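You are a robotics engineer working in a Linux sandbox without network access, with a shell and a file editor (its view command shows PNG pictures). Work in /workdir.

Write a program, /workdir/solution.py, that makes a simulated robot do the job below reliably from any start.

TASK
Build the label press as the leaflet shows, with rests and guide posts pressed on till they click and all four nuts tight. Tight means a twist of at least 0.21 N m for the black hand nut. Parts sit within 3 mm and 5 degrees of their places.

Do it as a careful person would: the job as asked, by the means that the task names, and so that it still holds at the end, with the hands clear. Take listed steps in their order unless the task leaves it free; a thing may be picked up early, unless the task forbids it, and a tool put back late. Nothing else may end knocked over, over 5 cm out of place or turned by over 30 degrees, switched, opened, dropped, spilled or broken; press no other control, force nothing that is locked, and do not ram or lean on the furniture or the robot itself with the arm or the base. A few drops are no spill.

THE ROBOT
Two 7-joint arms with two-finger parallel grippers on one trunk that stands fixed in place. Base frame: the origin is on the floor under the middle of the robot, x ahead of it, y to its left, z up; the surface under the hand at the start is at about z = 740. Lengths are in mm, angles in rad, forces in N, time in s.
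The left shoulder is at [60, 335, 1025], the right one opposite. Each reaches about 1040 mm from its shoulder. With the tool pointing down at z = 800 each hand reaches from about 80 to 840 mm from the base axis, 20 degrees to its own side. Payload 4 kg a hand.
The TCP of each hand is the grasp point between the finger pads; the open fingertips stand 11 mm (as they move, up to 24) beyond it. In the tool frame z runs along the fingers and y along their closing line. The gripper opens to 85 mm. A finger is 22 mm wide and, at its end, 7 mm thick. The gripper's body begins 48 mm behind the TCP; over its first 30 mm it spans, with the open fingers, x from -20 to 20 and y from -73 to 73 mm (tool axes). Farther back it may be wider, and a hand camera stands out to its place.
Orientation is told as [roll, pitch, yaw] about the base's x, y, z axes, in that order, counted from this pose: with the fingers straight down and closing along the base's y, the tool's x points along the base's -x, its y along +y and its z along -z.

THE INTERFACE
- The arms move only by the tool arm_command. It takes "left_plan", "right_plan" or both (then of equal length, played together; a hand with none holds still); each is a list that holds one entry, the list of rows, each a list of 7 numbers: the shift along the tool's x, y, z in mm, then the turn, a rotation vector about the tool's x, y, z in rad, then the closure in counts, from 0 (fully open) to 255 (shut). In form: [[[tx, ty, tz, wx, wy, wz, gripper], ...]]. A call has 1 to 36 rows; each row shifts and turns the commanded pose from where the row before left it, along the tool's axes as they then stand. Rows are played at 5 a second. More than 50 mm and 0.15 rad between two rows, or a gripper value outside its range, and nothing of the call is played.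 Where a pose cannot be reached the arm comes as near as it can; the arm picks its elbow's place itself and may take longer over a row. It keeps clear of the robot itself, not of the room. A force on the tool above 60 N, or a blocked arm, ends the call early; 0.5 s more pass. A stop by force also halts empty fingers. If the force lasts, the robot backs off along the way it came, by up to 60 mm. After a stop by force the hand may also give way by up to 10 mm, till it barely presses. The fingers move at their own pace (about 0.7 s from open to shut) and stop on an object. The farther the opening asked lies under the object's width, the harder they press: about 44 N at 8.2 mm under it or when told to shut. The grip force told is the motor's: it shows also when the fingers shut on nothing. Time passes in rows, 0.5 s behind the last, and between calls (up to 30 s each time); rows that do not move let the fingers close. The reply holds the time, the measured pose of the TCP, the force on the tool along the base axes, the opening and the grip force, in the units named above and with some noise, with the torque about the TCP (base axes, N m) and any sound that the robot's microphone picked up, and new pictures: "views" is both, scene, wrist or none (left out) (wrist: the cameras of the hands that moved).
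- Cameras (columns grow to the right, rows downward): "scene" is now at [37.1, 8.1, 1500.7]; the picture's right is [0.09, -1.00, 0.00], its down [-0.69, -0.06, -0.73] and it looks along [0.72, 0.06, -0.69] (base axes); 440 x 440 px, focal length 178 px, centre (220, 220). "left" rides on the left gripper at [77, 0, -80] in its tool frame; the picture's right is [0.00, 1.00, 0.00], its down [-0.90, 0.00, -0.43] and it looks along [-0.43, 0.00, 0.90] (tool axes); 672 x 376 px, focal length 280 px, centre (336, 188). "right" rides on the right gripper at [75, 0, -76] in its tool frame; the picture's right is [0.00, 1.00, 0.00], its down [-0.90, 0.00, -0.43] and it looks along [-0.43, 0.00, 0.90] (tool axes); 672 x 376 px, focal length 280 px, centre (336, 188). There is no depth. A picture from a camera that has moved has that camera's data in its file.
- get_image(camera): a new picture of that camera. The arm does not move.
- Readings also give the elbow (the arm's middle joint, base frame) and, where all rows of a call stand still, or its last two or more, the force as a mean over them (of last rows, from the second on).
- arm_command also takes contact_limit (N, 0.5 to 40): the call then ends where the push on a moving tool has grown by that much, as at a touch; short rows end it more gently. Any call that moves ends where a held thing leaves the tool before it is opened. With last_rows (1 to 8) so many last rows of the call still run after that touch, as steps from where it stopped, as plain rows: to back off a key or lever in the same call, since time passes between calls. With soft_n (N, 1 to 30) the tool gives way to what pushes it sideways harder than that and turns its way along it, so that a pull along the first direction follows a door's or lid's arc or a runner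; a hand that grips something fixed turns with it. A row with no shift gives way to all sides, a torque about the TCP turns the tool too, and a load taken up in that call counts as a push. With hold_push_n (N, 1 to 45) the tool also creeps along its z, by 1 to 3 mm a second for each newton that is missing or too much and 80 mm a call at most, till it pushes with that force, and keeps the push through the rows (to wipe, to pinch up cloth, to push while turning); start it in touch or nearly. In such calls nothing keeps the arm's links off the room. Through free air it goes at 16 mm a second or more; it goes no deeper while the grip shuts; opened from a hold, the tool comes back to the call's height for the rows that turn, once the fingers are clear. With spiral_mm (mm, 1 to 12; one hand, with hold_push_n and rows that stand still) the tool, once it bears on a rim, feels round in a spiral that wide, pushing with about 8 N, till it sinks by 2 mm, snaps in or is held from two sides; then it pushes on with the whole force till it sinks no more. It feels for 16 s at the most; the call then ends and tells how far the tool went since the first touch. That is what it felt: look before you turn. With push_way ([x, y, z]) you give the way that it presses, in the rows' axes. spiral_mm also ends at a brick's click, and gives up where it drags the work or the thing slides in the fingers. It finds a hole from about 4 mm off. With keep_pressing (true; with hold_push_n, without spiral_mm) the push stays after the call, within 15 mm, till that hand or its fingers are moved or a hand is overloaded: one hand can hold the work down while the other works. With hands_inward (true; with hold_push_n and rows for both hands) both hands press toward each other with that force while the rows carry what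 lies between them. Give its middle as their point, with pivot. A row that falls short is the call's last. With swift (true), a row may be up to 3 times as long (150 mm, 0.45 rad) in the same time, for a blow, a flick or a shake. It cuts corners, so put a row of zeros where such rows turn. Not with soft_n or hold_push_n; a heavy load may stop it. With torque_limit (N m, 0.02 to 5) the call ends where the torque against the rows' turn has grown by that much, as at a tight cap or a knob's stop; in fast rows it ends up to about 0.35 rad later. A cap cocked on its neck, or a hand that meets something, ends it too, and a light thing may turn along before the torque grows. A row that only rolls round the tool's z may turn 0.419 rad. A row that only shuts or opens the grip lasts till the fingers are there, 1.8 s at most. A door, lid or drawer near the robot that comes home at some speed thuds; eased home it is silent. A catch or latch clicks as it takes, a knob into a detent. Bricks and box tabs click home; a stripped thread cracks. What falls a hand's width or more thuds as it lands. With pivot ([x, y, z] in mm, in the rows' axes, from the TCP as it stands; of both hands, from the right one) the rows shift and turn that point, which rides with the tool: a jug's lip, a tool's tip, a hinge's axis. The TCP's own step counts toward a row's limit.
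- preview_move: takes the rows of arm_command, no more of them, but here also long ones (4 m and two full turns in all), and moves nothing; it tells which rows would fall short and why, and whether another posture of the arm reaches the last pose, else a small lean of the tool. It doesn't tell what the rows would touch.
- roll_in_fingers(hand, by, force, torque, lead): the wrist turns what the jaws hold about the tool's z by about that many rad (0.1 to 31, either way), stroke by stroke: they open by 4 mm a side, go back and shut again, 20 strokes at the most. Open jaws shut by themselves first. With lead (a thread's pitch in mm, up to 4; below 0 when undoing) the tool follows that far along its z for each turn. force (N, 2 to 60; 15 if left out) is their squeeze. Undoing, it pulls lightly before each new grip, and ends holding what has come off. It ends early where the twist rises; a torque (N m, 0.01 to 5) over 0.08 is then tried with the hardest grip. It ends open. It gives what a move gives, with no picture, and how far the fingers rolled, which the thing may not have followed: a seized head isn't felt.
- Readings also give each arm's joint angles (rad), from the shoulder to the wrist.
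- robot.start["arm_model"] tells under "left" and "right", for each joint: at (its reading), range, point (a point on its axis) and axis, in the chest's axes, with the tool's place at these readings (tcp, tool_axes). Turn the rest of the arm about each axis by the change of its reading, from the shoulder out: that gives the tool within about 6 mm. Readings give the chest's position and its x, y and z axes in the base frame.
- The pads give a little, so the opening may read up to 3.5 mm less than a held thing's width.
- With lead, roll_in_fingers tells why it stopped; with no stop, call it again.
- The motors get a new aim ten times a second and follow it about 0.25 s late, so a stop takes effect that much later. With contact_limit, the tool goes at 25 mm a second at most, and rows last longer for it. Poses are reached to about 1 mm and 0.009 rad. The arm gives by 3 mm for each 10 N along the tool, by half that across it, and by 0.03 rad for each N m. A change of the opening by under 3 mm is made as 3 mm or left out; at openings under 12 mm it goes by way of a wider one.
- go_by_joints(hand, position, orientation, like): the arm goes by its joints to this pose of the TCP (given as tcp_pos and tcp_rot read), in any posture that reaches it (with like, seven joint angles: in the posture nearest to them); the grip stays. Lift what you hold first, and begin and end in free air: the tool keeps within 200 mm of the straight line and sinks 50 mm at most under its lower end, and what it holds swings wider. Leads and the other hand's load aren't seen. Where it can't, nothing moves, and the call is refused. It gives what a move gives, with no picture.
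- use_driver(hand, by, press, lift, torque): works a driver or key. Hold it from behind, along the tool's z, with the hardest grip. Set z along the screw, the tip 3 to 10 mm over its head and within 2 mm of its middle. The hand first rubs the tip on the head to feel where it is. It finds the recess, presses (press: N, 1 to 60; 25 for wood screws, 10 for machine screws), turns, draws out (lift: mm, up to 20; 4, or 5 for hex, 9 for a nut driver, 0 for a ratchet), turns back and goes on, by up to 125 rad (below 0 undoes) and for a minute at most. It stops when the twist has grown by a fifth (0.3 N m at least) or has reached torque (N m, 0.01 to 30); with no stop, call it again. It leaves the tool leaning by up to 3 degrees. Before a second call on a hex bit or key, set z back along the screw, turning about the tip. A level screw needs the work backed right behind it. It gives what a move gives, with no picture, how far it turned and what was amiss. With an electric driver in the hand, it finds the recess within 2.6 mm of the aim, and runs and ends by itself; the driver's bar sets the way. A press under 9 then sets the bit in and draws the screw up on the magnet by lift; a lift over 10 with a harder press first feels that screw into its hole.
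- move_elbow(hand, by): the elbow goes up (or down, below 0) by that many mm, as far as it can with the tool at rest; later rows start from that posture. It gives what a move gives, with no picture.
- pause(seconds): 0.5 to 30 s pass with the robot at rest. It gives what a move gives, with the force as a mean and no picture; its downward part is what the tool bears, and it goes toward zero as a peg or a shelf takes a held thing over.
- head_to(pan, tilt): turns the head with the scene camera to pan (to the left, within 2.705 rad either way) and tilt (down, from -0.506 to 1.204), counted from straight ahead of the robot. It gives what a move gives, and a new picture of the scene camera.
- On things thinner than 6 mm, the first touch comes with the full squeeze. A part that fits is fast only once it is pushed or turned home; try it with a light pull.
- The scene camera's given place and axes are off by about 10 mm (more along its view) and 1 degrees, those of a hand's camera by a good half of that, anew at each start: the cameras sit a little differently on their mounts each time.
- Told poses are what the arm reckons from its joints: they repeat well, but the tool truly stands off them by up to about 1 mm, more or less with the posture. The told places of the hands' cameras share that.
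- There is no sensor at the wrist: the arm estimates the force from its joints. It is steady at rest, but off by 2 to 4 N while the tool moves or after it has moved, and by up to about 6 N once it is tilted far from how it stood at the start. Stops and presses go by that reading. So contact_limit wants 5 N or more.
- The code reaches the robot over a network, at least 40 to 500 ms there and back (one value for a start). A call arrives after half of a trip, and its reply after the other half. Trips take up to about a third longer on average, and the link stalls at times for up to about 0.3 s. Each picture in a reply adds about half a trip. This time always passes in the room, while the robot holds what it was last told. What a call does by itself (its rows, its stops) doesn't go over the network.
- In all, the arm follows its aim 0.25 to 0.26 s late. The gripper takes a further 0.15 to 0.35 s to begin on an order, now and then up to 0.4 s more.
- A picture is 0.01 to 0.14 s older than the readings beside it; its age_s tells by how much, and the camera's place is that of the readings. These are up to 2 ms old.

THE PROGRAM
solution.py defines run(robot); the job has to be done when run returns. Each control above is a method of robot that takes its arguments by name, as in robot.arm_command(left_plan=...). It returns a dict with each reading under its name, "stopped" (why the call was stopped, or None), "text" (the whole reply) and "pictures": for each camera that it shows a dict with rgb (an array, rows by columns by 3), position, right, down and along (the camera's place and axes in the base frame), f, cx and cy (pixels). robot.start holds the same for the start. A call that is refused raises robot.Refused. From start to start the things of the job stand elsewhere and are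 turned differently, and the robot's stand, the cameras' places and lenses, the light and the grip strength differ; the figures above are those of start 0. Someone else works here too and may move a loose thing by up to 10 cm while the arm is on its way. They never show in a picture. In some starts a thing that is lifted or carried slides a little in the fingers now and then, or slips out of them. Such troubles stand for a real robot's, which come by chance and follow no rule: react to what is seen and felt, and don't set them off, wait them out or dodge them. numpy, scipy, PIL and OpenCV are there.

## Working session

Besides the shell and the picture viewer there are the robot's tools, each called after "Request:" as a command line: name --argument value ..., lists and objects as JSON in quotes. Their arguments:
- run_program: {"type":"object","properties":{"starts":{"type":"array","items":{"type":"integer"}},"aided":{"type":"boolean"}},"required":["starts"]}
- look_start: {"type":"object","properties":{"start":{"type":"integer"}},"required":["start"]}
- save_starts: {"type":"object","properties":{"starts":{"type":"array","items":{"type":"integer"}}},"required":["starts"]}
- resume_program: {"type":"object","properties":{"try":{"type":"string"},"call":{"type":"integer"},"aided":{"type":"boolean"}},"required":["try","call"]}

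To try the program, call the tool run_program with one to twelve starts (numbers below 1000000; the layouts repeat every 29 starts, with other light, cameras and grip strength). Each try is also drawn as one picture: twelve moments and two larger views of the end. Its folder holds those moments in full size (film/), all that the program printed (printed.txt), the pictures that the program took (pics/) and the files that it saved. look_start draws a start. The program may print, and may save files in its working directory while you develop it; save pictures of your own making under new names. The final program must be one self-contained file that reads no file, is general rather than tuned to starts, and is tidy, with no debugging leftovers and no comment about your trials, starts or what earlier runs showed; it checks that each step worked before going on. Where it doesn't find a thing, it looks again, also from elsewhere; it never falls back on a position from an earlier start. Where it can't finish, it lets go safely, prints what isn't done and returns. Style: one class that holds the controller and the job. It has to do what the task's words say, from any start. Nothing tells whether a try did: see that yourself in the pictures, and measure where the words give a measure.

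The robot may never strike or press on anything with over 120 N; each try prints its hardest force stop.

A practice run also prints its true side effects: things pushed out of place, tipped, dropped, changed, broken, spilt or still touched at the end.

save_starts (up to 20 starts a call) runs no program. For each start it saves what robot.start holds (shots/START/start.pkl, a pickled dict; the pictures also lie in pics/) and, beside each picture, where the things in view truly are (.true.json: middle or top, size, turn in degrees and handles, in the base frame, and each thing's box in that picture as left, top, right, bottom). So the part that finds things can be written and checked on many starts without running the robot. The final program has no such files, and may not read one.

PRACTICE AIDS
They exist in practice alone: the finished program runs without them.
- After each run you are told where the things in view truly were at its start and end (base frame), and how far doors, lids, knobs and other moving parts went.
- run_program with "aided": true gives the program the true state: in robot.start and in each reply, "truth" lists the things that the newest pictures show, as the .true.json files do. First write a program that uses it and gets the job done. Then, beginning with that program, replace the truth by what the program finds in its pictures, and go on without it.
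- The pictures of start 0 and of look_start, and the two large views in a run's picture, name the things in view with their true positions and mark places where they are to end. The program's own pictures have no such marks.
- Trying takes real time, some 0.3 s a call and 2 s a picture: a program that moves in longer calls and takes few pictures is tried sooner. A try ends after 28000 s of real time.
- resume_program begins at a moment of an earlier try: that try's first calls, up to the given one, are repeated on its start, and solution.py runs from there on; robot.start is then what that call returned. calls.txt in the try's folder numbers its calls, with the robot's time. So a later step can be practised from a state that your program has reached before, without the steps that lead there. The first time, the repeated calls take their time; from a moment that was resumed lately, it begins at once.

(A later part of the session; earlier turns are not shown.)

Request:
run_program --starts '[134,135,136,137,138,139,140,141]' --aided true

```text
start 134: the program ran to its end; ended at 2403 s after 713 calls; force stops 0; side effects: none; picture: runs/031_start134/film.png
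truly, at the start (base frame, mm): press board middle [781.0, 4.0, 776.0], turned -92.0 degrees; white platen middle [617.0, 227.0, 745.0], turned -80.0 degrees; hinge bar middle [820.0, -304.0, 759.0], turned -88.0 degrees; printing screen middle [795.0, 327.0, 750.0], turned -74.0 degrees; brass strip middle [603.0, 29.0, 745.0], turned -97.0 degrees; blue bearing block middle [734.0, -184.0, 750.0], turned -101.0 degrees; yellow bearing top middle [734.0, -319.0, 747.0], turned -90.0 degrees; blue bearing block middle [728.0, -263.0, 750.0], turned -83.0 degrees; yellow bearing top middle [734.0, -384.0, 747.0], turned -67.0 degrees; red rubber rest middle [624.0, 365.0, 746.0], turned -120.0 degrees; red rubber rest middle [552.0, 337.0, 746.0], turned -93.0 degrees; white guide post middle [554.0, 170.0, 755.0], turned -101.0 degrees; white guide post middle [613.0, -144.0, 755.0], turned -121.0 degrees; black hand nut middle [663.0, -171.0, 748.0], turned -68.0 degrees; black hand nut middle [562.0, -265.0, 748.0], turned -92.0 degrees; black hand nut middle [644.0, -344.0, 748.0], turned -74.0 degrees
truly, at the end (base frame, mm): press board middle [779.0, 4.0, 776.0], turned -92.0 degrees; hinge bar middle [851.0, 2.0, 799.0], turned -92.0 degrees; printing screen middle [768.0, 5.0, 788.0], turned -92.0 degrees; brass strip middle [846.0, 3.0, 801.0], turned -92.0 degrees; blue bearing block middle [860.0, -111.0, 776.0], turned -92.0 degrees; yellow bearing top middle [869.0, 113.0, 793.0], turned -93.0 degrees; blue bearing block middle [869.0, 113.0, 776.0], turned -92.0 degrees; yellow bearing top middle [860.0, -111.0, 793.0], turned 87.0 degrees; white guide post middle [713.0, 113.0, 781.0], turned -96.0 degrees; white guide post middle [704.0,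 -98.0, 781.0], turned -105.0 degrees; black hand nut middle [889.0, 112.0, 808.0], turned -123.0 degrees; black hand nut middle [848.0, 57.0, 814.0], turned -82.0 degrees; black hand nut middle [844.0, -53.0, 814.0], turned -21.0 degrees; black hand nut middle [880.0, -112.0, 808.0], turned -88.0 degrees
TROUBLE step 2 RuntimeError('the red rubber rest slipped out of the fingers')
TROUBLE step 4 RuntimeError('the white guide post slipped out of the fingers')
TROUBLE step 6 RuntimeError('the blue bearing block slipped out of the fingers')
TROUBLE step 11 RuntimeError('the black hand nut slipped out of the fingers')
TROUBLE step 14 RuntimeError('the brass strip slipped out of the fingers')
The press is built.
calls 713 t 2403.10

start 135: the program ran to its end; ended at 2413 s after 627 calls; force stops 0; side effects: none; picture: runs/031_start135/film.png
truly, at the start (base frame, mm): press board middle [786.0, 31.0, 776.0], turned -89.0 degrees; white platen middle [569.0, 227.0, 745.0], turned -75.0 degrees; hinge bar middle [855.0, -312.0, 759.0], turned -75.0 degrees; printing screen middle [788.0, 336.0, 750.0], turned -105.0 degrees; brass strip middle [581.0, -3.0, 745.0], turned -98.0 degrees; blue bearing block middle [739.0, -222.0, 750.0], turned -89.0 degrees; yellow bearing top middle [752.0, -293.0, 747.0], turned -78.0 degrees; blue bearing block middle [750.0, -159.0, 750.0], turned -91.0 degrees; yellow bearing top middle [727.0, -352.0, 747.0], turned -77.0 degrees; red rubber rest middle [613.0, 339.0, 746.0], turned -111.0 degrees; red rubber rest middle [633.0, 447.0, 746.0], turned -123.0 degrees; white guide post middle [623.0, 109.0, 755.0], turned -69.0 degrees; white guide post middle [662.0, -227.0, 755.0], turned -69.0 degrees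; black hand nut middle [657.0, -182.0, 748.0], turned -91.0 degrees; black hand nut middle [585.0, -181.0, 748.0], turned -96.0 degrees; black hand nut middle [596.0, -251.0, 748.0], turned -107.0 degrees
truly, at the end (base frame, mm): press board middle [784.0, 31.0, 776.0], turned -88.0 degrees; hinge bar middle [856.0, 33.0, 799.0], turned -88.0 degrees; printing screen middle [773.0, 30.0, 788.0], turned -88.0 degrees; brass strip middle [851.0, 33.0, 801.0], turned -89.0 degrees; blue bearing block middle [866.0, 146.0, 776.0], turned -88.0 degrees; yellow bearing top middle [865.0, 145.0, 793.0], turned -88.0 degrees; blue bearing block middle [873.0, -78.0, 776.0], turned 92.0 degrees; yellow bearing top middle [872.0, -78.0, 793.0], turned 92.0 degrees; white guide post middle [717.0, -76.0, 781.0], turned -74.0 degrees; white guide post middle [711.0, 135.0, 781.0], turned -37.0 degrees; black hand nut middle [887.0, 146.0, 808.0], turned -87.0 degrees; black hand nut middle [893.0, -78.0, 808.0], turned -118.0 degrees; black hand nut middle [853.0, -22.0, 814.0], turned -123.0 degrees; black hand nut middle [849.0, 88.0, 814.0], turned -43.0 degrees
TROUBLE step 3 RuntimeError('the red rubber rest slipped out of the fingers')
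TROUBLE step 4 RuntimeError('the white guide post slipped out of the fingers')
TROUBLE step 11 RuntimeError('the black hand nut slipped out of the fingers')
TROUBLE step 12 RuntimeError('the black hand nut slipped out of the fingers')
TROUBLE step 14 RuntimeError('the brass strip slipped out of the fingers')
TROUBLE step 16 RuntimeError('the black hand nut slipped out of the fingers')
The press is built.
calls 627 t 2412.90

start 136: the program ran to its end; ended at 217 s after 86 calls; force stops 0; side effects: none; picture: runs/031_start136/film.png
truly, at the start (base frame, mm): press board middle [792.0, 21.0, 776.0], turned -88.0 degrees; white platen middle [596.0, 223.0, 745.0], turned -69.0 degrees; hinge bar middle [853.0, -272.0, 759.0], turned -96.0 degrees; printing screen middle [795.0, 318.0, 750.0], turned -73.0 degrees; brass strip middle [547.0, 19.0, 745.0], turned -88.0 degrees; blue bearing block middle [747.0, -177.0, 750.0], turned -70.0 degrees; yellow bearing top middle [720.0, -322.0, 747.0], turned -106.0 degrees; blue bearing block middle [757.0, -244.0, 750.0], turned -98.0 degrees; yellow bearing top middle [744.0, -381.0, 747.0], turned -94.0 degrees; red rubber rest middle [584.0, 311.0, 746.0], turned -66.0 degrees; red rubber rest middle [628.0, 379.0, 746.0], turned -125.0 degrees; white guide post middle [570.0, 138.0, 755.0], turned -77.0 degrees; white guide post middle [630.0, -4.0, 755.0], turned -63.0 degrees; black hand nut middle [645.0, -170.0, 748.0], turned -79.0 degrees; black hand nut middle [628.0, -259.0, 748.0], turned -90.0 degrees; black hand nut middle [560.0, -301.0, 748.0], turned -111.0 degrees
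truly, at the end (base frame, mm): press board middle [792.0, 21.0, 776.0], turned -88.0 degrees; white platen middle [762.0, 19.0, 771.0], turned -88.0 degrees; hinge bar middle [853.0, -272.0, 759.0], turned -96.0 degrees; printing screen middle [795.0, 318.0, 750.0], turned -73.0 degrees; brass strip middle [547.0, 19.0, 745.0], turned -88.0 degrees; blue bearing block middle [747.0, -177.0, 750.0], turned -70.0 degrees; yellow bearing top middle [720.0, -322.0, 747.0], turned -106.0 degrees; blue bearing block middle [757.0, -244.0, 750.0], turned -98.0 degrees; yellow bearing top middle [744.0, -381.0, 747.0], turned -94.0 degrees; red rubber rest middle [704.0, 162.0, 749.0], turned -27.0 degrees; red rubber rest middle [628.0, 379.0, 746.0], turned -125.0 degrees; white guide post middle [570.0, 138.0, 755.0], turned -77.0 degrees; black hand nut middle [645.0, -170.0, 748.0], turned -79.0 degrees; black hand nut middle [628.0, -259.0, 748.0], turned -90.0 degrees; black hand nut middle [560.0, -301.0, 748.0], turned -111.0 degrees; black hand nut middle [584.0, -374.0, 748.0], turned -62.0 degrees
TROUBLE step 2 RuntimeError('the red rubber rest slipped out of the fingers')
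TROUBLE step 2 RuntimeError('a red rubber rest lies where it cannot be gripped')
TROUBLE step 2 RuntimeError('a red rubber rest lies where it cannot be gripped')
GIVEN UP 'a red rubber rest lies where it cannot be gripped'
Stopped: 'a red rubber rest lies where it cannot be gripped'. Not done: fit a red rubber rest, fit a red rubber rest, fit a white guide post, fit a white guide post, fit a blue bearing block, fit a blue bearing block, fit a hinge bar, fit a yellow bearing top, fit a yellow bearing top, fit a black hand nut, fit a black hand nut, fit a printing screen, fit a brass strip, fit a black hand nut, fit a black hand nut, slide the press back.
calls 86 t 216.70

start 137: the program ran to its end; ended at 2191 s after 765 calls; force stops 0; side effects: none; picture: runs/031_start137/film.png
truly, at the start (base frame, mm): press board middle [749.0, -17.0, 776.0], turned -85.0 degrees; white platen middle [606.0, 238.0, 745.0], turned -103.0 degrees; hinge bar middle [889.0, -317.0, 759.0], turned -110.0 degrees; printing screen middle [784.0, 262.0, 750.0], turned -79.0 degrees; brass strip middle [565.0, -28.0, 745.0], turned -99.0 degrees; blue bearing block middle [761.0, -213.0, 750.0], turned -71.0 degrees; yellow bearing top middle [749.0, -316.0, 747.0], turned -102.0 degrees; blue bearing block middle [714.0, -271.0, 750.0], turned -90.0 degrees; yellow bearing top middle [752.0, -411.0, 747.0], turned -59.0 degrees; red rubber rest middle [587.0, 337.0, 746.0], turned -69.0 degrees; white guide post middle [564.0, 77.0, 755.0], turned -114.0 degrees; white guide post middle [589.0, -138.0, 755.0], turned -86.0 degrees; black hand nut middle [650.0, -195.0, 748.0], turned -89.0 degrees; black hand nut middle [563.0, -181.0, 748.0], turned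 -94.0 degrees; black hand nut middle [592.0, -249.0, 748.0], turned -103.0 degrees; black hand nut middle [601.0, -416.0, 748.0], turned -70.0 degrees
truly, at the end (base frame, mm): press board middle [610.0, -1.0, 776.0], turned -90.0 degrees; hinge bar middle [683.0, 0.0, 799.0], turned -90.0 degrees; printing screen middle [600.0, 0.0, 788.0], turned -90.0 degrees; brass strip middle [562.0, 249.0, 745.0], turned -90.0 degrees; yellow bearing top middle [695.0, -113.0, 793.0], turned -90.0 degrees; yellow bearing top middle [696.0, 112.0, 793.0], turned 90.0 degrees; black hand nut middle [592.0, -249.0, 748.0], turned -103.0 degrees; black hand nut middle [601.0, -416.0, 748.0], turned -70.0 degrees
TROUBLE step 1 RuntimeError('the white platen slipped out of the fingers')
TROUBLE step 2 RuntimeError('the red rubber rest slipped out of the fingers')
TROUBLE step 4 RuntimeError('the white guide post slipped out of the fingers')
TROUBLE step 5 RuntimeError('the white guide post slipped out of the fingers')
TROUBLE step 5 RuntimeError('the white guide post does not sit in its place')
TROUBLE step 8 RuntimeError('the hinge bar slipped out of the fingers')
TROUBLE step 10 RuntimeError('the yellow bearing top slipped out of the fingers')
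TROUBLE step 11 RuntimeError('the black hand nut slipped out of the fingers')
TROUBLE step 12 RuntimeError('the black hand nut slipped out of the fingers')
TROUBLE step 13 RuntimeError('the printing screen slipped out of the fingers')
TROUBLE step 13 RuntimeError('a white platen cannot be found')
TROUBLE step 13 RuntimeError('a white platen cannot be found')
GIVEN UP 'a white platen cannot be found'
Stopped: 'a white platen cannot be found'. Not done: fit a printing screen, fit a brass strip, fit a black hand nut, fit a black hand nut, slide the press back.
calls 765 t 2190.90

start 138: the program ran to its end; ended at 2687 s after 849 calls; force stops 0; side effects: none; picture: runs/031_start138/film.png
truly, at the start (base frame, mm): press board middle [767.0, 20.0, 776.0], turned -95.0 degrees; white platen middle [583.0, 250.0, 745.0], turned -96.0 degrees; hinge bar middle [875.0, -343.0, 759.0], turned -78.0 degrees; printing screen middle [778.0, 332.0, 750.0], turned -82.0 degrees; brass strip middle [589.0, -20.0, 745.0], turned -96.0 degrees; blue bearing block middle [773.0, -164.0, 750.0], turned -82.0 degrees; yellow bearing top middle [728.0, -296.0, 747.0], turned -105.0 degrees; blue bearing block middle [751.0, -214.0, 750.0], turned -96.0 degrees; yellow bearing top middle [761.0, -377.0, 747.0], turned -89.0 degrees; red rubber rest middle [628.0, 332.0, 746.0], turned -68.0 degrees; red rubber rest middle [557.0, 413.0, 746.0], turned -76.0 degrees; white guide post middle [609.0, 147.0, 755.0], turned -88.0 degrees; white guide post middle [685.0, -243.0, 755.0], turned -113.0 degrees; black hand nut middle [652.0, -189.0, 748.0], turned -56.0 degrees; black hand nut middle [590.0, -232.0, 748.0], turned -98.0 degrees; black hand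 nut middle [610.0, -344.0, 748.0], turned -60.0 degrees
truly, at the end (base frame, mm): press board middle [764.0, 20.0, 776.0], turned -95.0 degrees; hinge bar middle [836.0, 14.0, 799.0], turned -95.0 degrees; printing screen middle [753.0, 22.0, 788.0], turned -95.0 degrees; brass strip middle [832.0, 14.0, 801.0], turned -95.0 degrees; blue bearing block middle [860.0, 123.0, 776.0], turned -95.0 degrees; yellow bearing top middle [839.0, -98.0, 793.0], turned -95.0 degrees; blue bearing block middle [839.0, -99.0, 776.0], turned -95.0 degrees; yellow bearing top middle [859.0, 125.0, 793.0], turned -95.0 degrees; white guide post middle [704.0, 132.0, 781.0], turned -57.0 degrees; white guide post middle [685.0, -78.0, 781.0], turned -106.0 degrees; black hand nut middle [880.0, 122.0, 808.0], turned -77.0 degrees; black hand nut middle [826.0, -40.0, 814.0], turned -111.0 degrees; black hand nut middle [860.0, -101.0, 808.0], turned -74.0 degrees; black hand nut middle [836.0, 70.0, 814.0], turned -157.0 degrees
TROUBLE step 1 RuntimeError('the white platen slipped out of the fingers')
TROUBLE step 3 RuntimeError('the red rubber rest slipped out of the fingers')
TROUBLE step 4 RuntimeError('the white guide post slipped out of the fingers')
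TROUBLE step 9 RuntimeError('the yellow bearing top slipped out of the fingers')
TROUBLE step 12 RuntimeError('the black hand nut slipped out of the fingers')
TROUBLE step 14 RuntimeError('the brass strip slipped out of the fingers')
TROUBLE step 15 RuntimeError('the black hand nut slipped out of the fingers')
TROUBLE step 16 RuntimeError('the black hand nut slipped out of the fingers')
The press is built.
calls 849 t 2686.60

start 139: the program ran to its end; ended at 2987 s after 870 calls; force stops 0; side effects: none; picture: runs/031_start139/film.png
truly, at the start (base frame, mm): press board middle [741.0, 20.0, 776.0], turned -85.0 degrees; white platen middle [587.0, 252.0, 745.0], turned -75.0 degrees; hinge bar middle [893.0, -270.0, 759.0], turned -70.0 degrees; printing screen middle [773.0, 293.0, 750.0], turned -92.0 degrees; brass strip middle [563.0, -4.0, 745.0], turned -75.0 degrees; blue bearing block middle [765.0, -164.0, 750.0], turned -117.0 degrees; yellow bearing top middle [724.0, -335.0, 747.0], turned -89.0 degrees; blue bearing block middle [715.0, -258.0, 750.0], turned -82.0 degrees; yellow bearing top middle [753.0, -425.0, 747.0], turned -77.0 degrees; red rubber rest middle [630.0, 338.0, 746.0], turned -94.0 degrees; red rubber rest middle [697.0, 443.0, 746.0], turned -90.0 degrees; white guide post middle [554.0, 107.0, 755.0], turned -66.0 degrees; white guide post middle [601.0, -153.0, 755.0], turned -56.0 degrees; black hand nut middle [645.0, -216.0, 748.0], turned -88.0 degrees; black hand nut middle [635.0, -285.0, 748.0], turned -103.0 degrees; black hand nut middle [553.0, -255.0, 748.0], turned -95.0 degrees
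truly, at the end (base frame, mm): press board middle [741.0, 18.0, 776.0], turned -86.0 degrees; hinge bar middle [813.0, 23.0, 799.0], turned -86.0 degrees; printing screen middle [730.0, 17.0, 788.0], turned -86.0 degrees; brass strip middle [809.0, 22.0, 801.0], turned -86.0 degrees; blue bearing block middle [833.0, -88.0, 776.0], turned 94.0 degrees; yellow bearing top middle [819.0, 136.0, 793.0], turned -86.0 degrees; blue bearing block middle [819.0, 136.0, 776.0], turned -86.0 degrees; yellow bearing top middle [833.0, -88.0, 793.0], turned 94.0 degrees; white guide post middle [664.0, 119.0, 781.0], turned -79.0 degrees; white guide post middle [678.0, -92.0, 781.0], turned -52.0 degrees; black hand nut middle [854.0, -87.0, 808.0], turned -119.0 degrees; black hand nut middle [811.0, -32.0, 814.0], turned -98.0 degrees; black hand nut middle [839.0, 137.0, 808.0], turned -89.0 degrees; black hand nut middle [804.0, 78.0, 814.0], turned -84.0 degrees
TROUBLE step 2 RuntimeError('the red rubber rest slipped out of the fingers')
TROUBLE step 4 RuntimeError('the white guide post slipped out of the fingers')
TROUBLE step 5 RuntimeError('the white guide post slipped out of the fingers')
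TROUBLE step 6 RuntimeError('the blue bearing block slipped out of the fingers')
TROUBLE step 7 RuntimeError('the blue bearing block slipped out of the fingers')
TROUBLE step 9 RuntimeError('the yellow bearing top slipped out of the fingers')
TROUBLE step 11 RuntimeError('the black hand nut slipped out of the fingers')
TROUBLE step 12 RuntimeError('the black hand nut slipped out of the fingers')
TROUBLE step 14 RuntimeError('the brass strip slipped out of the fingers')
TROUBLE step 15 RuntimeError('the black hand nut slipped out of the fingers')
TROUBLE step 16 RuntimeError('the black hand nut slipped out of the fingers')
The press is built.
calls 870 t 2987.20

start 140: the program ran to its end; ended at 2419 s after 679 calls; force stops 0; side effects: none; picture: runs/031_start140/film.png
truly, at the start (base frame, mm): press board middle [808.0, 6.0, 776.0], turned -81.0 degrees; white platen middle [599.0, 237.0, 745.0], turned -121.0 degrees; hinge bar middle [856.0, -288.0, 759.0], turned -107.0 degrees; printing screen middle [790.0, 317.0, 750.0], turned -86.0 degrees; brass strip middle [642.0, 33.0, 745.0], turned -91.0 degrees; blue bearing block middle [734.0, -207.0, 750.0], turned -105.0 degrees; yellow bearing top middle [738.0, -335.0, 747.0], turned -91.0 degrees; blue bearing block middle [746.0, -267.0, 750.0], turned -85.0 degrees; yellow bearing top middle [737.0, -385.0, 747.0], turned -99.0 degrees; red rubber rest middle [562.0, 346.0, 746.0], turned -99.0 degrees; red rubber rest middle [630.0, 336.0, 746.0], turned -65.0 degrees; white guide post middle [588.0, 85.0, 755.0], turned -97.0 degrees; white guide post middle [580.0, -56.0, 755.0], turned -60.0 degrees; black hand nut middle [666.0, -196.0, 748.0], turned -94.0 degrees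; black hand nut middle [667.0, -285.0, 748.0], turned -65.0 degrees; black hand nut middle [555.0, -219.0, 748.0], turned -122.0 degrees
truly, at the end (base frame, mm): press board middle [805.0, 6.0, 776.0], turned -81.0 degrees; hinge bar middle [876.0, 17.0, 799.0], turned -81.0 degrees; printing screen middle [794.0, 4.0, 788.0], turned -81.0 degrees; brass strip middle [872.0, 16.0, 801.0], turned -81.0 degrees; blue bearing block middle [907.0, -90.0, 776.0], turned -81.0 degrees; yellow bearing top middle [871.0, 130.0, 793.0], turned 99.0 degrees; blue bearing block middle [871.0, 131.0, 776.0], turned -81.0 degrees; yellow bearing top middle [906.0, -90.0, 793.0], turned -80.0 degrees; white guide post middle [719.0, 99.0, 781.0], turned -98.0 degrees; white guide post middle [753.0, -109.0, 781.0], turned -67.0 degrees; black hand nut middle [892.0, 133.0, 808.0], turned -83.0 degrees; black hand nut middle [880.0, -38.0, 814.0], turned -54.0 degrees; black hand nut middle [927.0, -88.0, 808.0], turned -145.0 degrees; black hand nut middle [862.0, 71.0, 814.0], turned -122.0 degrees
TROUBLE step 1 RuntimeError('the white platen slipped out of the fingers')
TROUBLE step 2 RuntimeError('the red rubber rest slipped out of the fingers')
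TROUBLE step 3 RuntimeError('the red rubber rest slipped out of the fingers')
TROUBLE step 9 RuntimeError('the yellow bearing top slipped out of the fingers')
TROUBLE step 16 RuntimeError('the black hand nut slipped out of the fingers')
The press is built.
calls 679 t 2418.40

start 141: the program ran to its end; ended at 2499 s after 765 calls; force stops 0; side effects: none; picture: runs/031_start141/film.png
truly, at the start (base frame, mm): press board middle [774.0, 17.0, 776.0], turned -82.0 degrees; white platen middle [582.0, 257.0, 745.0], turned -86.0 degrees; hinge bar middle [862.0, -281.0, 759.0], turned -108.0 degrees; printing screen middle [793.0, 289.0, 750.0], turned -97.0 degrees; brass strip middle [583.0, -8.0, 745.0], turned -109.0 degrees; blue bearing block middle [750.0, -216.0, 750.0], turned -83.0 degrees; yellow bearing top middle [746.0, -339.0, 747.0], turned -87.0 degrees; blue bearing block middle [718.0, -269.0, 750.0], turned -76.0 degrees; yellow bearing top middle [751.0, -408.0, 747.0], turned -81.0 degrees; red rubber rest middle [586.0, 347.0, 746.0], turned -65.0 degrees; red rubber rest middle [675.0, 446.0, 746.0], turned -51.0 degrees; white guide post middle [579.0, 102.0, 755.0], turned -85.0 degrees; white guide post middle [590.0, -122.0, 755.0], turned -111.0 degrees; black hand nut middle [669.0, -198.0, 748.0], turned -69.0 degrees; black hand nut middle [614.0, -225.0, 748.0], turned -95.0 degrees; black hand nut middle [664.0, -319.0, 748.0], turned -96.0 degrees
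truly, at the end (base frame, mm): press board middle [773.0, 16.0, 776.0], turned -83.0 degrees; hinge bar middle [844.0, 26.0, 799.0], turned -83.0 degrees; printing screen middle [762.0, 15.0, 788.0], turned -83.0 degrees; brass strip middle [840.0, 25.0, 801.0], turned -83.0 degrees; blue bearing block middle [872.0, -85.0, 776.0], turned -83.0 degrees; yellow bearing top middle [843.0, 137.0, 793.0], turned -83.0 degrees; blue bearing block middle [844.0, 138.0, 776.0], turned -83.0 degrees; yellow bearing top middle [871.0, -84.0, 793.0], turned 97.0 degrees; white guide post middle [717.0, -98.0, 781.0], turned -108.0 degrees; white guide post middle [690.0, 112.0, 781.0], turned 29.0 degrees; black hand nut middle [864.0, 140.0, 808.0], turned 93.0 degrees; black hand nut middle [832.0, 80.0, 814.0], turned -114.0 degrees; black hand nut middle [892.0, -82.0, 808.0], turned -102.0 degrees; black hand nut middle [846.0, -29.0, 814.0], turned -104.0 degrees
TROUBLE step 1 RuntimeError('the white platen slipped out of the fingers')
TROUBLE step 2 RuntimeError('the red rubber rest slipped out of the fingers')
TROUBLE step 4 RuntimeError('the white guide post slipped out of the fingers')
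TROUBLE step 6 RuntimeError('the blue bearing block slipped out of the fingers')
TROUBLE step 8 RuntimeError('the hinge bar slipped out of the fingers')
TROUBLE step 9 RuntimeError('the yellow bearing top slipped out of the fingers')
TROUBLE step 12 RuntimeError('the black hand nut slipped out of the fingers')
The press is built.
calls 765 t 2499.10
```

```bash
cd /workdir; cat v/e021.txt; cat ev.py; python3 ev.py 031_start136 30 | cut -c1-260
```

```text
BAD 021_start118 v106 nut    true None got [ 696. -167.  748.] tilt 180 share 0.84 5s
BAD 021_start124 v185 nut    true None got [680.  49. 818.] tilt 51 share 0.78 6s
84 of 86 min share [0.62, 0.72, 0.72, 0.72, 0.74, 0.75, 0.76, 0.77]
# recovery events of a run with the truth beside each close look
import sys,re,pickle,numpy as np
run=sys.argv[1]; N=int(sys.argv[2]) if len(sys.argv)>2 else 30; n=0
skip=int(sys.argv[3]) if len(sys.argv)>3 else 0
def tr(view,name,near):
    for k in (1,0,2,3,-1):
        try: T=pickle.load(open(f'/workdir/runs/{run}/view_{view+k}.pkl','rb'))['truth']
        except Exception: continue
        T=[t for t in (T or []) if t['name']==name and np.hypot(*(np.array(t['centre'][:2])-near))<90]
        if T: return [(t['centre'],t['yaw'],t['tilt']) for t in T]
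for l in open(f'/workdir/runs/{run}/log.txt'):
    l=l.rstrip()
    if l.startswith(('INJECT','closely','stand_up','put_down','TROUBLE','picked False')):
        if l.startswith('TROUBLE') and 'slipped' in l: continue
        if l.startswith('closely'):
            m=re.match(r'closely (.*) \[\s*(\S+)\s+(\S+).*views (\d+) -> (.*) cpu',l)
            l=f'closely {m[1].split()[-1]} v{m[4]} at {float(m[2]):.0f},{float(m[3]):.0f} -> {m[5]}  TRUE {tr(int(m[4]),m[1],np.array([float(m[2]),float(m[3])]))}'
        n+=1
        if n>skip: print(l[:190])
        if n>=N+skip: break
INJECT red rubber rest row 9 of 20
closely rest v23 at 702,160 -> <700.0 155.9 748.9 | 90.0 66.3 153.0>  TRUE [([704.0, 162.0, 749.0], -27.0, 90)]
stand_up red rubber rest <700.0 155.9 748.9 | 90.0 66.3 153.0>
TROUBLE step 2 RuntimeError('a red rubber rest lies where it cannot be gripped')
closely rest v29 at 702,160 -> <700.1 155.8 749.0 | -90.0 -62.8 -26.4>  TRUE [([704.0, 162.0, 749.0], -27.0, 90)]
stand_up red rubber rest <700.1 155.8 749.0 | -90.0 -62.8 -26.4>
TROUBLE step 2 RuntimeError('a red rubber rest lies where it cannot be gripped')
```

```bash
cd /workdir && grep -n "=== step 13" -A 70 runs/031_start137/log.txt | cut -c1-230 | grep -v "^[0-9]*-  File\|^[0-9]*-    " | head -80
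```

```text
965:=== step 13 fit a printing screen after call 577 t 1693.10
966-  #578 1695.9 l 8 [546.5   1.1 881.7] hd 0 err [-0.4  0.4  0.6] [-0.1  0.1  0. ] F [-1.7, 0.4, 0.3] T [0.12, -0.18, 0.05] op 85.3/0.0 J [ 1.1  0.7  0.6  1.7 -0.2  0.5 -0.5] 
967-  #579 view 141 left
968-  #580 view 142 left
969-  board <610.5 -0.0 764.9 | -0.1 -0.2 -0.3> share 0.93 651.40
970-check True views 1 0.94 [-0.56  0.31  0.4 ] [-0.02  0.06  0.07]
971-pick printing screen <760.0 250.0 740.2 | 0.0 0.0 90.0> left cost 9.01 w 20 36 hd 90 lean 25
972-  #581 1700.6 l 16 [674.5 270.1 896.6] hd 90 err [-0.5 -0.4  0.7] [0.1 0.  0.1] F [-1.2, -0.1, -0.4] T [0.21, 0.04, -0.01] op 85.3/0.0 J [ 0.7  1.1  1.   0.9 -0.4  1.4 -1.5] 
973-  #582 view 143 left
974-  #583 1702.9 l 6 [675.7 271.1 809.9] hd 90 err [ 0.4  0.1 -0.9] [ 0.1  0.1 -0. ] F [-3.2, 1.3, -0.1] T [-0.05, -0.24, -0.12] op 35.6/0.1 J [ 0.7  1.2  1.   1.  -0.5  1.3 -1.5] 
975-  #584 1705.8 l 11 [675.5 270.6 771. ] hd 90 err [ 0.2 -0.4  0.2] [-0.4 -0.  -0.1] F [-0.4, 0.8, 0.4] T [-0.01, 0.11, -0.01] op 35.6/0.0 J [ 0.7  1.2  1.   1.  -0.5  1.2 -1.5] 
976-  touch 10 left 0.19
977-  #585 1707.3 l 1 [675.4 270.5 771. ] hd 90 err [ 0.1 -0.5  0.2] [-0.4  0.1 -0. ] F [-1.4, 0.7, 0.6] T [-0.06, -0.19, -0.02] op 20.2/33.2 J [ 0.7  1.2  1.   1.  -0.5  1.2 -1.5] 
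978-picked True
979-INJECT printing screen row 24 of 26
980-  #586 1713.8 l 26 [602.9  85.  847.8] hd -0 err [-0.   0.1  1.1] [-0.1  0.1 -0. ] F [-1.8, 1.8, 0.9] T [-0.04, -0.03, -0.07] op 29.5/0.1 J [ 0.8  0.7  0.5  1.7 -0.2  0.4 -0.3] 
981-TROUBLE step 13 RuntimeError('the printing screen slipped out of the fingers')
982-Traceback (most recent call last):
993-RuntimeError: the printing screen slipped out of the fingers
994-
995-clear_hands
996-  #587 1715.1 l 1 [603.   85.  847.9] hd -0 err [0.1 0.  0.1] [-0.  -0.1  0. ] F [-1.7, 1.8, 1.0] T [-0.05, -0.02, -0.07] op 39.6/0.1 J [ 0.8  0.7  0.5  1.7 -0.2  0.4 -0.3] 
997-  #588 1716.8 l 5 [602.6  84.7 897.7] hd -0 err [-0.3 -0.3 -0.1] [-0.1 -0.2 -0. ] F [-1.9, 1.3, -0.6] T [-0.06, -0.21, -0.06] op 39.6/0.0 J [ 0.9  0.6  0.5  1.7 -0.2  0.5 -0.3] 
998-  #589 1720.5 l 15 [489.4 530.5 979. ] hd 0 err [-0.6  0.5 -1. ] [-0.1 -0.1  0. ] F [-0.7, 2.1, 0.0] T [-0.22, -0.09, -0.22] op 39.6/0.0 J [-0.3  0.2  0.3  1.9 -0.5  0.7  1. ] 
999-  #590 1724.4 l 16 [578.9  11.1 951.1] hd -20 err [-0.9 -0.7 -0. ] [ 0.1 -0.1  0. ] F [-1.3, 0.9, 0.2] T [-0.02, -0.1, -0.05] op 85.3/0.1 J [ 0.8  0.5  0.3  1.6 -0.1  0.6 -0.2] 
1000-  #591 view 144 left
1001-  board <610.5 -0.4 765.1 | 0.0 0.0 -0.3> share 0.66 1130.00
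1002-  #592 1726.7 l 6 [546.3  -0.3 881.2] hd -0 err [-0.6 -0.6  0.1] [-0.3 -0.2 -0. ] F [-1.6, 3.0, 2.2] T [-0.15, 0.09, -0.16] op 85.3/0.1 J [ 1.1  0.7  0.5  1.7 -0.1  0.5 -0.7] 
1003-  #593 view 145 left
1004-  #594 view 146 left
1005-  board <610.8 -0.0 765.2 | -0.2 -0.2 -0.3> share 0.70 663.40
1006-  #595 1729.7 l 8 [552.8  18.3 880.7] hd -33 err [ 0.  -0.4  0. ] [-0.2 -0.3 -0.1] F [-0.1, 2.1, 2.1] T [-0.07, 0.12, -0.19] op 85.3/0.0 J [ 0.6  0.6  0.   1.8 -0.   0.4  0. ] 
1007-  #596 view 147 left
1008-  #597 1733.9 l 16 [592.8  85.2 848.3] hd -98 err [-0.2 -1.  -0. ] [-0.3 -0.1 -0.1] F [-1.1, 4.0, 3.8] T [0.25, -0.1, -0.09] op 85.3/0.1 J [-0.5  1.4 -1.2  1.4  0.3  0.9  1.5] 
1009-  #598 view 148 left
1010-  #599 1738.5 l 18 [596.  -10.9 884.7] hd -33 err [-0.5 -1.5  0.6] [-0.2 -0.3 -0.2] F [0.5, 3.2, 0.8] T [-0.4, 0.16, -0.18] op 85.3/0.1 J [ 0.5  0.9 -0.2  0.9  0.2  1.3 -0.1] 
1011-  #600 view 149 left
1012-  #601 1743.1 l 18 [507.1 -47.3 848.3] hd 32 err [ 0.1 -1.4 -0. ] [-0.2 -0.3  0. ] F [-1.6, 1.2, 1.4] T [-0.02, 0.14, -0.14] op 85.3/0.0 J [ 1.6  1.1  0.8  1.4  0.3  0.9 -1.9] 
1013-  #602 view 150 left
1014-  #603 1749.6 l 21 [489.6 529.4 978.7] hd -0 err [-0.4 -0.6 -1.3] [-0.  -0.4 -0.1] F [-1.1, 2.0, 1.9] T [-0.28, 0.05, -0.2] op 85.3/0.1 J [-1.   0.3 -0.5  1.9 -0.2  0.6  0.7] 
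1015-  #604 1751.4 l go_by_joints [490.4 530.2 980. ] hd -0 err [0.4 0.2 0. ] [ 0.1  0.1 -0. ] F [-1.9, 0.9, 2.0] T [-0.13, -0.1, -0.05] op 85.3/0.1 J [-0.7  0.2 -0.2  1.9 -0.3  0.6  0.8] 
1016-  board <610.7 0.2 765.2 | -0.1 0.0 -0.3> share 0.70 804.90
1017-check False views 5 0.17 [-2.01  0.16 -0.25] [-0.38  0.39 -0.25]
1018-find printing screen [582.43   0.11 817.12] fallen True
1019-  #605 1755.6 l 16 [ 552.3   13.3 1003.4] hd -23 err [-0.1 -0.2  0.7] [0.1 0.1 0.2] F [-1.7, 2.1, 0.8] T [-0.03, -0.05, -0.15] op 85.3/0.0 J [ 0.4  0.4 -0.3  1.6  0.3  0.8 -0.4] 
1020-  #606 view 151 left
1021-  #607 1760.0 l 16 [489.1 529.9 979.9] hd -0 err [-0.9 -0.1 -0.1] [-0.  -0.3 -0.1] F [-0.3, -0.1, -1.1] T [0.12, 0.08, 0.05] op 85.3/0.0 J [-0.7  0.2 -0.1  1.9 -0.4  0.6  0.8] 
1022-  #608 1764.4 r 18 [533.5 -48.7 867.7] hd 31 err [0.3 0.2 1.9] [ 0.1 -0.   0.1] F [1.5, 1.4, -1.5] T [-0.14, -0.03, -0.17] op 85.3/0.0 J [ 0.4  0.5 -0.2  1.9  0.3  0.3 -0.3] 
1023-  #609 view 152 right
1024-  #610 1770.0 r 19 [490.2  17.9 849.3] hd -34 err [0.1 0.1 1.3] [-0.1  0.  -0. ] F [2.0, 2.7, 0.0] T [-0.08, -0.13, -0.41] op 85.3/0.0 J [ 1.6  1.1  0.9  1.5  0.2  0.8 -1.8] 
1025-  #611 view 153 right
1026-  #612 1775.2 r 21 [578.1 -21.6 871.2] hd 31 err [0.3 0.4 1.7] [ 0.2 -0.   0.1] F [0.8, 1.8, 0.3] T [-0.25, -0.04, -0.02] op 85.3/0.3 J [ 0.5  0.8 -0.1  1.1  0.1  1.2 -0.1] 
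1027-  #613 view 154 right
1028-  #614 1780.4 r 21 [ 571.8 -118.1  849.1] hd 96 err [-0.1  0.5  1.1] [ 0.3 -0.   0.2] F [-0.1, -0.7, 0.7] T [-0.03, -0.05, 0.08] op 85.3/0.0 J [-0.6  1.3 -1.1  1.5  0.2  0.8  1.6] 
1029-  #615 view 155 right
1030-  #616 1785.6 r 21 [ 490.  -530.7  981. ] hd 0 err [ 0.  -0.7  1. ] [-0.   0.   0.1] F [0.4, 1.1, -1.8] T [-0.2, -0.01, -0.24] op 85.3/0.1 J [-1.1  0.3 -0.7  1.9 -0.   0.6  0.6] 
1031-  #617 1787.8 r go_by_joints [ 489.8 -529.8  980. ] hd 0 err [-0.2  0.2  0. ] [0.2 0.1 0.2] F [1.3, 0.6, -1.9] T [-0.09, -0.02, -0.27] op 85.3/0.1 J [-0.7  0.2 -0.2  1.9 -0.3  0.6  0.8] 
1032-  board <609.6 -0.4 764.4 | -0.0 -0.0 -0.2> share 0.56 823.60
1033-closely printing screen [562.82 -31.33 750.  ] views 152 -> <581.8 0.4 777.3 | 0.0 0.0 -0.1> cpu 10.75
1034-found <581.8 0.4 777.3 | 0.0 0.0 -0.1>
1035-find white platen [580.53  -0.26 765.5 ] fallen True
```

```bash
cd /workdir && python3 ev.py 031_start137 22 | cut -c1-200; awk '/=== step 5/,/does not sit/' runs/031_start137/log.txt | tail -28 | cut -c1-200
```

```text
INJECT white platen row 20 of 21
closely platen v20 at 724,-26 -> <717.9 -18.2 765.5 | -0.0 0.0 5.5>  TRUE [([719.0, -19.0, 771.0], -85.0, 0)]
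INJECT red rubber rest row 8 of 22
closely rest v30 at 612,214 -> <612.1 214.5 740.0 | 0.0 0.0 -105.1>  TRUE [([612.0, 214.0, 746.0], -86.0, 0)]
picked False
closely rest v36 at 674,166 -> <674.8 165.4 740.0 | 0.0 0.0 -114.5>  TRUE [([674.0, 165.0, 746.0], -90.0, 0)]
INJECT white guide post row 6 of 15
closely post v49 at 666,84 -> <624.9 81.6 765.5 | 0.0 0.0 102.5>  TRUE [([625.0, 81.0, 781.0], -106.0, 0)]
INJECT white guide post row 12 of 15
closely post v59 at 682,-134 -> <688.6 -127.6 765.5 | 0.0 -0.0 154.7>  TRUE [([689.0, -128.0, 782.0], -87.0, 0)]
TROUBLE step 5 RuntimeError('the white guide post does not sit in its place')
closely post v70 at 666,-136 -> <669.5 -135.3 765.5 | -0.0 0.0 22.6>  TRUE [([670.0, -136.0, 781.0], -85.0, 0)]
put_down printing screen <760.0 250.0 740.2 | 0.0 0.0 90.0> left w 20 tool <675.1 270.9 772.0 | -180.0 -25.1 89.8>
put_down brass strip <560.0 250.0 740.0 | 0.0 0.0 -180.0> right w 19 tool <560.0 245.1 769.3 | 179.9 -25.0 90.2>
INJECT hinge bar row 4 of 26
closely bar v94 at 883,-256 -> <871.1 -291.3 740.6 | 0.1 1.1 -19.5>  TRUE [([871.0, -292.0, 759.0], -110.0, 0)]
picked False
INJECT yellow bearing top row 4 of 19
closely top v112 at 728,-273 -> <739.6 -275.4 740.0 | -0.0 0.0 169.2>  TRUE [([740.0, -276.0, 747.0], -101.0, 0)]
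INJECT black hand nut row 5 of 16
closely nut v122 at 662,-178 -> <660.5 -178.6 740.0 | 0.0 0.0 -32.0>  TRUE [([661.0, -180.0, 748.0], -90.0, 0)]
put_down black hand nut <635.0 375.0 740.0 | 0.0 0.0 -30.0> left w 29.50 tool <626.1 375.1 768.9 | 179.7 -34.7 0.4>
  #236 577.3 r 4 [ 669.6 -134.3  821.5] hd 21 err [-0.6  0.3  0.2] [ 0.  -0.1  0. ] F [0.5, 1.8, -0.8] T [-0.01, -0.11, -0.21] op 18.4/33.8 J [ 0.2  0.8 -0.1  1.6  0.   0.3  0. ] 
  #237 578.4 r 2 [ 669.4 -134.2  813. ] hd 21 err [-0.8  0.4 -0.3] [ 0.  -0.1  0. ] F [-0.2, 2.0, -0.7] T [-0.11, -0.19, -0.05] op 18.4/33.6 J [ 0.3  0.8 -0.1  1.6  0.   0.3  0. ] 
  #238 582.1 r 15 [ 670.8 -134.6  795. ] hd 21 err [ 0.6 -0.   2.7] [ 0.1 -0.2  0. ] F [-1.4, 2.1, 4.4] T [-0.23, -0.14, -0.03] op 18.4/33.7 J [ 0.2  0.8 -0.1  1.6  0.   0.3  0. ] 
  touch 15 left 2.72
put_on left -0.28
  #239 583.9 r 1 [ 670.6 -134.8  794.8] hd 21 err [ 0.4 -0.2  2.5] [ 0. -0.  0.] F [-0.2, 1.7, -0.3] T [-0.23, -0.19, -0.05] op 27.7/0.0 J [ 0.2  0.8 -0.1  1.6  0.   0.3  0. ] 
  #240 585.6 r 5 [ 671.  -135.8  837.2] hd 21 err [ 0.8 -1.2 -0.1] [ 0.  -0.1  0. ] F [0.4, 1.6, -1.3] T [-0.25, -0.13, -0.25] op 27.7/0.0 J [ 0.2  0.7 -0.1  1.6  0.   0.4  0.1] 
  #241 587.1 r 1 [ 671.  -135.8  837.1] hd 21 err [ 0.8 -1.2 -0.2] [ 0.  -0.1  0. ] F [0.3, 1.6, -1.5] T [-0.24, -0.15, -0.24] op 0.0/27.1 J [ 0.2  0.7 -0.1  1.6  0.   0.4  0.1] 
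  #242 588.6 r 4 [ 685.  -128.8  832.7] hd 21 err [-0.4 -0.2 -0. ] [ 0. -0.  0.] F [0.0, 1.8, 0.1] T [-0.51, -0.09, -0.04] op 0.0/27.3 J [ 0.3  0.8 -0.1  1.5  0.   0.4  0. ] 
  #243 593.5 r 21 [ 686.1 -127.6  805.9] hd 21 err [0.7 1.  3.2] [ 0.  -0.1  0. ] F [-1.8, 0.1, 5.6] T [-0.35, -0.02, 0.05] op 0.0/23.5 J [ 0.3  0.8 -0.1  1.6  0.   0.3  0. ] 
  touch 26 left 3.19
  #244 595.2 r 5 [ 686.4 -127.5  850.6] hd 21 err [ 1.   1.1 -0.1] [ 0.  -0.1  0. ] F [0.6, 0.6, -2.1] T [-0.08, -0.22, -0.22] op 0.0/27.2 J [ 0.3  0.8 -0.1  1.5  0.   0.4  0. ] 
  #245 596.1 r 1 [ 686.2 -127.5  850.2] hd 21 err [ 0.8  1.1 -0.5] [ 0. -0.  0.] F [0.4, 0.8, -2.0] T [-0.09, -0.25, -0.21] op 0.0/27.2 J [ 0.3  0.8 -0.1  1.5  0.   0.4  0. ] 
  #246 597.7 r 4 [ 685.4 -128.3  832.6] hd 21 err [ 0.   0.3 -0.1] [ 0. -0.  0.] F [1.4, 1.1, 0.8] T [-0.23, 0.09, 0.05] op 0.0/26.6 J [ 0.3  0.8 -0.1  1.5  0.   0.4  0. ] 
  #247 602.6 r 21 [ 685.6 -128.5  806. ] hd 21 err [0.2 0.1 3.3] [ 0.  -0.1  0. ] F [-0.4, 1.4, 3.5] T [-0.25, -0.11, 0.17] op 0.0/23.5 J [ 0.3  0.8 -0.1  1.6  0.   0.3  0. ] 
  touch 33 left 3.29
  #248 604.3 r 5 [ 685.9 -128.6  852.9] hd 21 err [0.5 0.  2.2] [ 0.  -0.1  0. ] F [0.5, -0.2, -1.2] T [-0.05, -0.3, -0.16] op 0.0/27.4 J [ 0.3  0.7 -0.1  1.5  0.   0.4  0. ] 
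  #249 605.2 r 1 [ 685.8 -128.7  852.4] hd 21 err [ 0.4 -0.1  1.7] [ 0.  -0.1  0. ] F [0.6, 0.0, -1.2] T [-0.03, -0.29, -0.18] op 0.0/27.0 J [ 0.3  0.7 -0.1  1.5  0.   0.4  0. ] 
  #250 606.7 r 4 [ 684.9 -128.2  832.2] hd 21 err [-0.5  0.4 -0.5] [ 0. -0.  0.] F [0.4, 0.5, 0.0] T [-0.07, -0.12, 0.02] op 0.0/27.6 J [ 0.3  0.8 -0.1  1.5  0.   0.4  0. ] 
  #251 611.6 r 21 [ 685.4 -128.   805.9] hd 21 err [0.  0.6 3.2] [ 0.1 -0.2 -0. ] F [-0.9, 0.2, 3.6] T [-0.2, -0.14, 0.04] op 0.0/23.7 J [ 0.3  0.8 -0.1  1.6  0.   0.3  0. ] 
  touch 40 left 3.19
  #252 613.3 r 5 [ 685.8 -127.9  851.9] hd 21 err [0.4 0.7 1.2] [ 0.  -0.1  0. ] F [0.6, 0.6, -2.8] T [0.02, -0.28, -0.13] op 0.0/27.1 J [ 0.3  0.7 -0.1  1.5  0.   0.4  0. ] 
  #253 614.6 r 1 [ 685.7 -128.   851.7] hd 21 err [0.3 0.6 1. ] [ 0.  -0.1  0. ] F [0.6, 0.6, -2.8] T [0.03, -0.27, -0.15] op 26.6/0.0 J [ 0.3  0.7 -0.1  1.5  0.   0.4  0. ] 
  #254 616.2 r 4 [ 685.3 -128.   871.7] hd 21 err [-0.1  0.6  1.4] [ 0.  -0.1  0. ] F [0.6, 0.8, -1.7] T [-0.04, -0.19, -0.08] op 26.6/0.1 J [ 0.3  0.7 -0.1  1.5  0.   0.5  0. ] 
  #255 618.1 r 1 [ 685.4 -128.   871.7] hd 21 err [0.  0.6 1.4] [ 0.  -0.1  0. ] F [0.5, 0.7, -1.4] T [-0.06, -0.22, -0.1] op 85.3/0.0 J [ 0.3  0.7 -0.1  1.5  0.   0.5  0. ] 
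  #256 view 67 right
  board <748.0 -15.8 764.4 | -0.0 0.0 5.3> share 0.91 555.40
TROUBLE step 5 RuntimeError('the white guide post does not sit in its place')
```

```bash
cd /workdir && awk '/=== step 5/,/does not sit/' runs/031_start137/log.txt | tail -52 | head -26 | cut -c1-200
```

```text
  #224 551.3 r go_by_joints [ 489.5 -529.7  979.4] hd 0 err [-0.5  0.3 -0.6] [-0.1  0.2  0.3] F [0.7, 1.1, -1.3] T [-0.23, -0.16, 0.01] op 85.3/0.1 J [-0.8  0.2 -0.2  1.9 -0.3  0.6  0.8] 
  board <748.2 -16.3 765.3 | -0.4 -0.1 5.5> share 0.97 463.50
closely white guide post [ 682.5 -133.5  750. ] views 59 -> <688.6 -127.6 765.5 | 0.0 -0.0 154.7> cpu 5.98
found <688.6 -127.6 765.5 | 0.0 -0.0 154.7>
pick white guide post <688.6 -127.6 765.5 | 0.0 -0.0 154.7> right cost 0.83 w 19 35 hd 20 lean 25
  #225 561.3 r 14 [ 687.3 -130.   872.8] hd 19 err [ 3.  -0.9  1.1] [-0.1 -0.4 -0.4] F [0.2, 0.6, 0.1] T [-0.04, -0.2, -0.08] op 85.3/0.0 J [ 0.3  0.7 -0.   1.5  0.   0.5  0. ] 
  #226 view 63 right
  #227 563.8 r 4 [ 688.6 -126.4  837.3] hd 20 err [-0.1 -0.   0.6] [-0.   0.3  0.1] F [-0.1, 1.2, 0.5] T [-0.13, -0.18, -0.02] op 34.9/0.1 J [ 0.3  0.8 -0.   1.5  0.   0.4  0. ] 
  #228 567.0 r 12 [ 689.3 -126.8  795.9] hd 20 err [ 0.6 -0.4 -0.8] [ 0.4 -0.2  0.1] F [-0.1, 1.1, 0.1] T [-0.13, -0.1, 0.04] op 34.6/0.1 J [ 0.3  0.8 -0.   1.5  0.   0.3  0. ] 
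  touch 10 left -0.83
  #229 568.5 r 1 [ 689.5 -126.9  796.3] hd 20 err [ 0.8 -0.5 -0.4] [ 0.4 -0.2  0.1] F [0.2, 0.7, -0.5] T [-0.21, -0.15, -0.02] op 18.4/33.5 J [ 0.3  0.8 -0.   1.5  0.   0.3  0. ] 
picked True
  #230 571.6 r 12 [ 685.7 -129.2  821.7] hd 20 err [ 0.8  0.4 -0.6] [-0.   0.1 -0.2] F [-0.7, 1.0, 0.4] T [-0.22, -0.22, -0.01] op 18.4/33.5 J [ 0.3  0.8 -0.1  1.5  0.   0.4  0. ] 
  #231 view 64 right
  held <695.1 -125.3 790.3 | 0.0 -0.0 155.3> share 0.54 moved [ 6.14  0.23 -0.59] [0. 0. 0.]
  board <748.0 -15.5 764.4 | -0.0 -0.2 5.3> share 0.87 400.60
  #232 573.5 r 4 [ 678.6 -131.5  821.8] hd 21 err [-0.1 -0.6  0.2] [ 0.  -0.   0.5] F [0.2, 1.2, -1.3] T [-0.07, -0.13, -0.18] op 18.4/33.8 J [ 0.3  0.8 -0.1  1.6  0.   0.3  0. ] 
  #233 view 65 right
  held <692.8 -126.2 790.4 | -0.0 0.0 155.8> share 0.64 moved [ 4.95 -0.42 -0.05] [-0.01 -0.01 -0.  ]
  board <748.1 -15.6 764.8 | -0.1 -0.2 5.4> share 0.96 423.40
  #234 575.4 r 4 [ 674.3 -132.6  822. ] hd 21 err [ 0.1 -0.  -0.3] [ 0.  -0.1  0. ] F [0.2, 1.6, -0.6] T [-0.08, -0.09, -0.22] op 18.4/34.3 J [ 0.3  0.8 -0.1  1.6  0.   0.3  0. ] 
  #235 view 66 right
  held <692.7 -125.3 791.5 | -0.0 0.1 155.8> share 0.68 moved [4.67 0.33 0.97] [-0.   -0.01 -0.  ]
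  board <748.2 -15.7 764.7 | -0.1 -0.1 5.4> share 0.96 447.70
  #236 577.3 r 4 [ 669.6 -134.3  821.5] hd 21 err [-0.6  0.3  0.2] [ 0.  -0.1  0. ] F [0.5, 1.8, -0.8] T [-0.01, -0.11, -0.21] op 18.4/33.8 J [ 0.2  0.8 -0.1  1.6  0.   0.3  0. ] 
  #237 578.4 r 2 [ 669.4 -134.2  813. ] hd 21 err [-0.8  0.4 -0.3] [ 0.  -0.1  0. ] F [-0.2, 2.0, -0.7] T [-0.11, -0.19, -0.05] op 18.4/33.6 J [ 0.3  0.8 -0.1  1.6  0.   0.3  0. ] 
```

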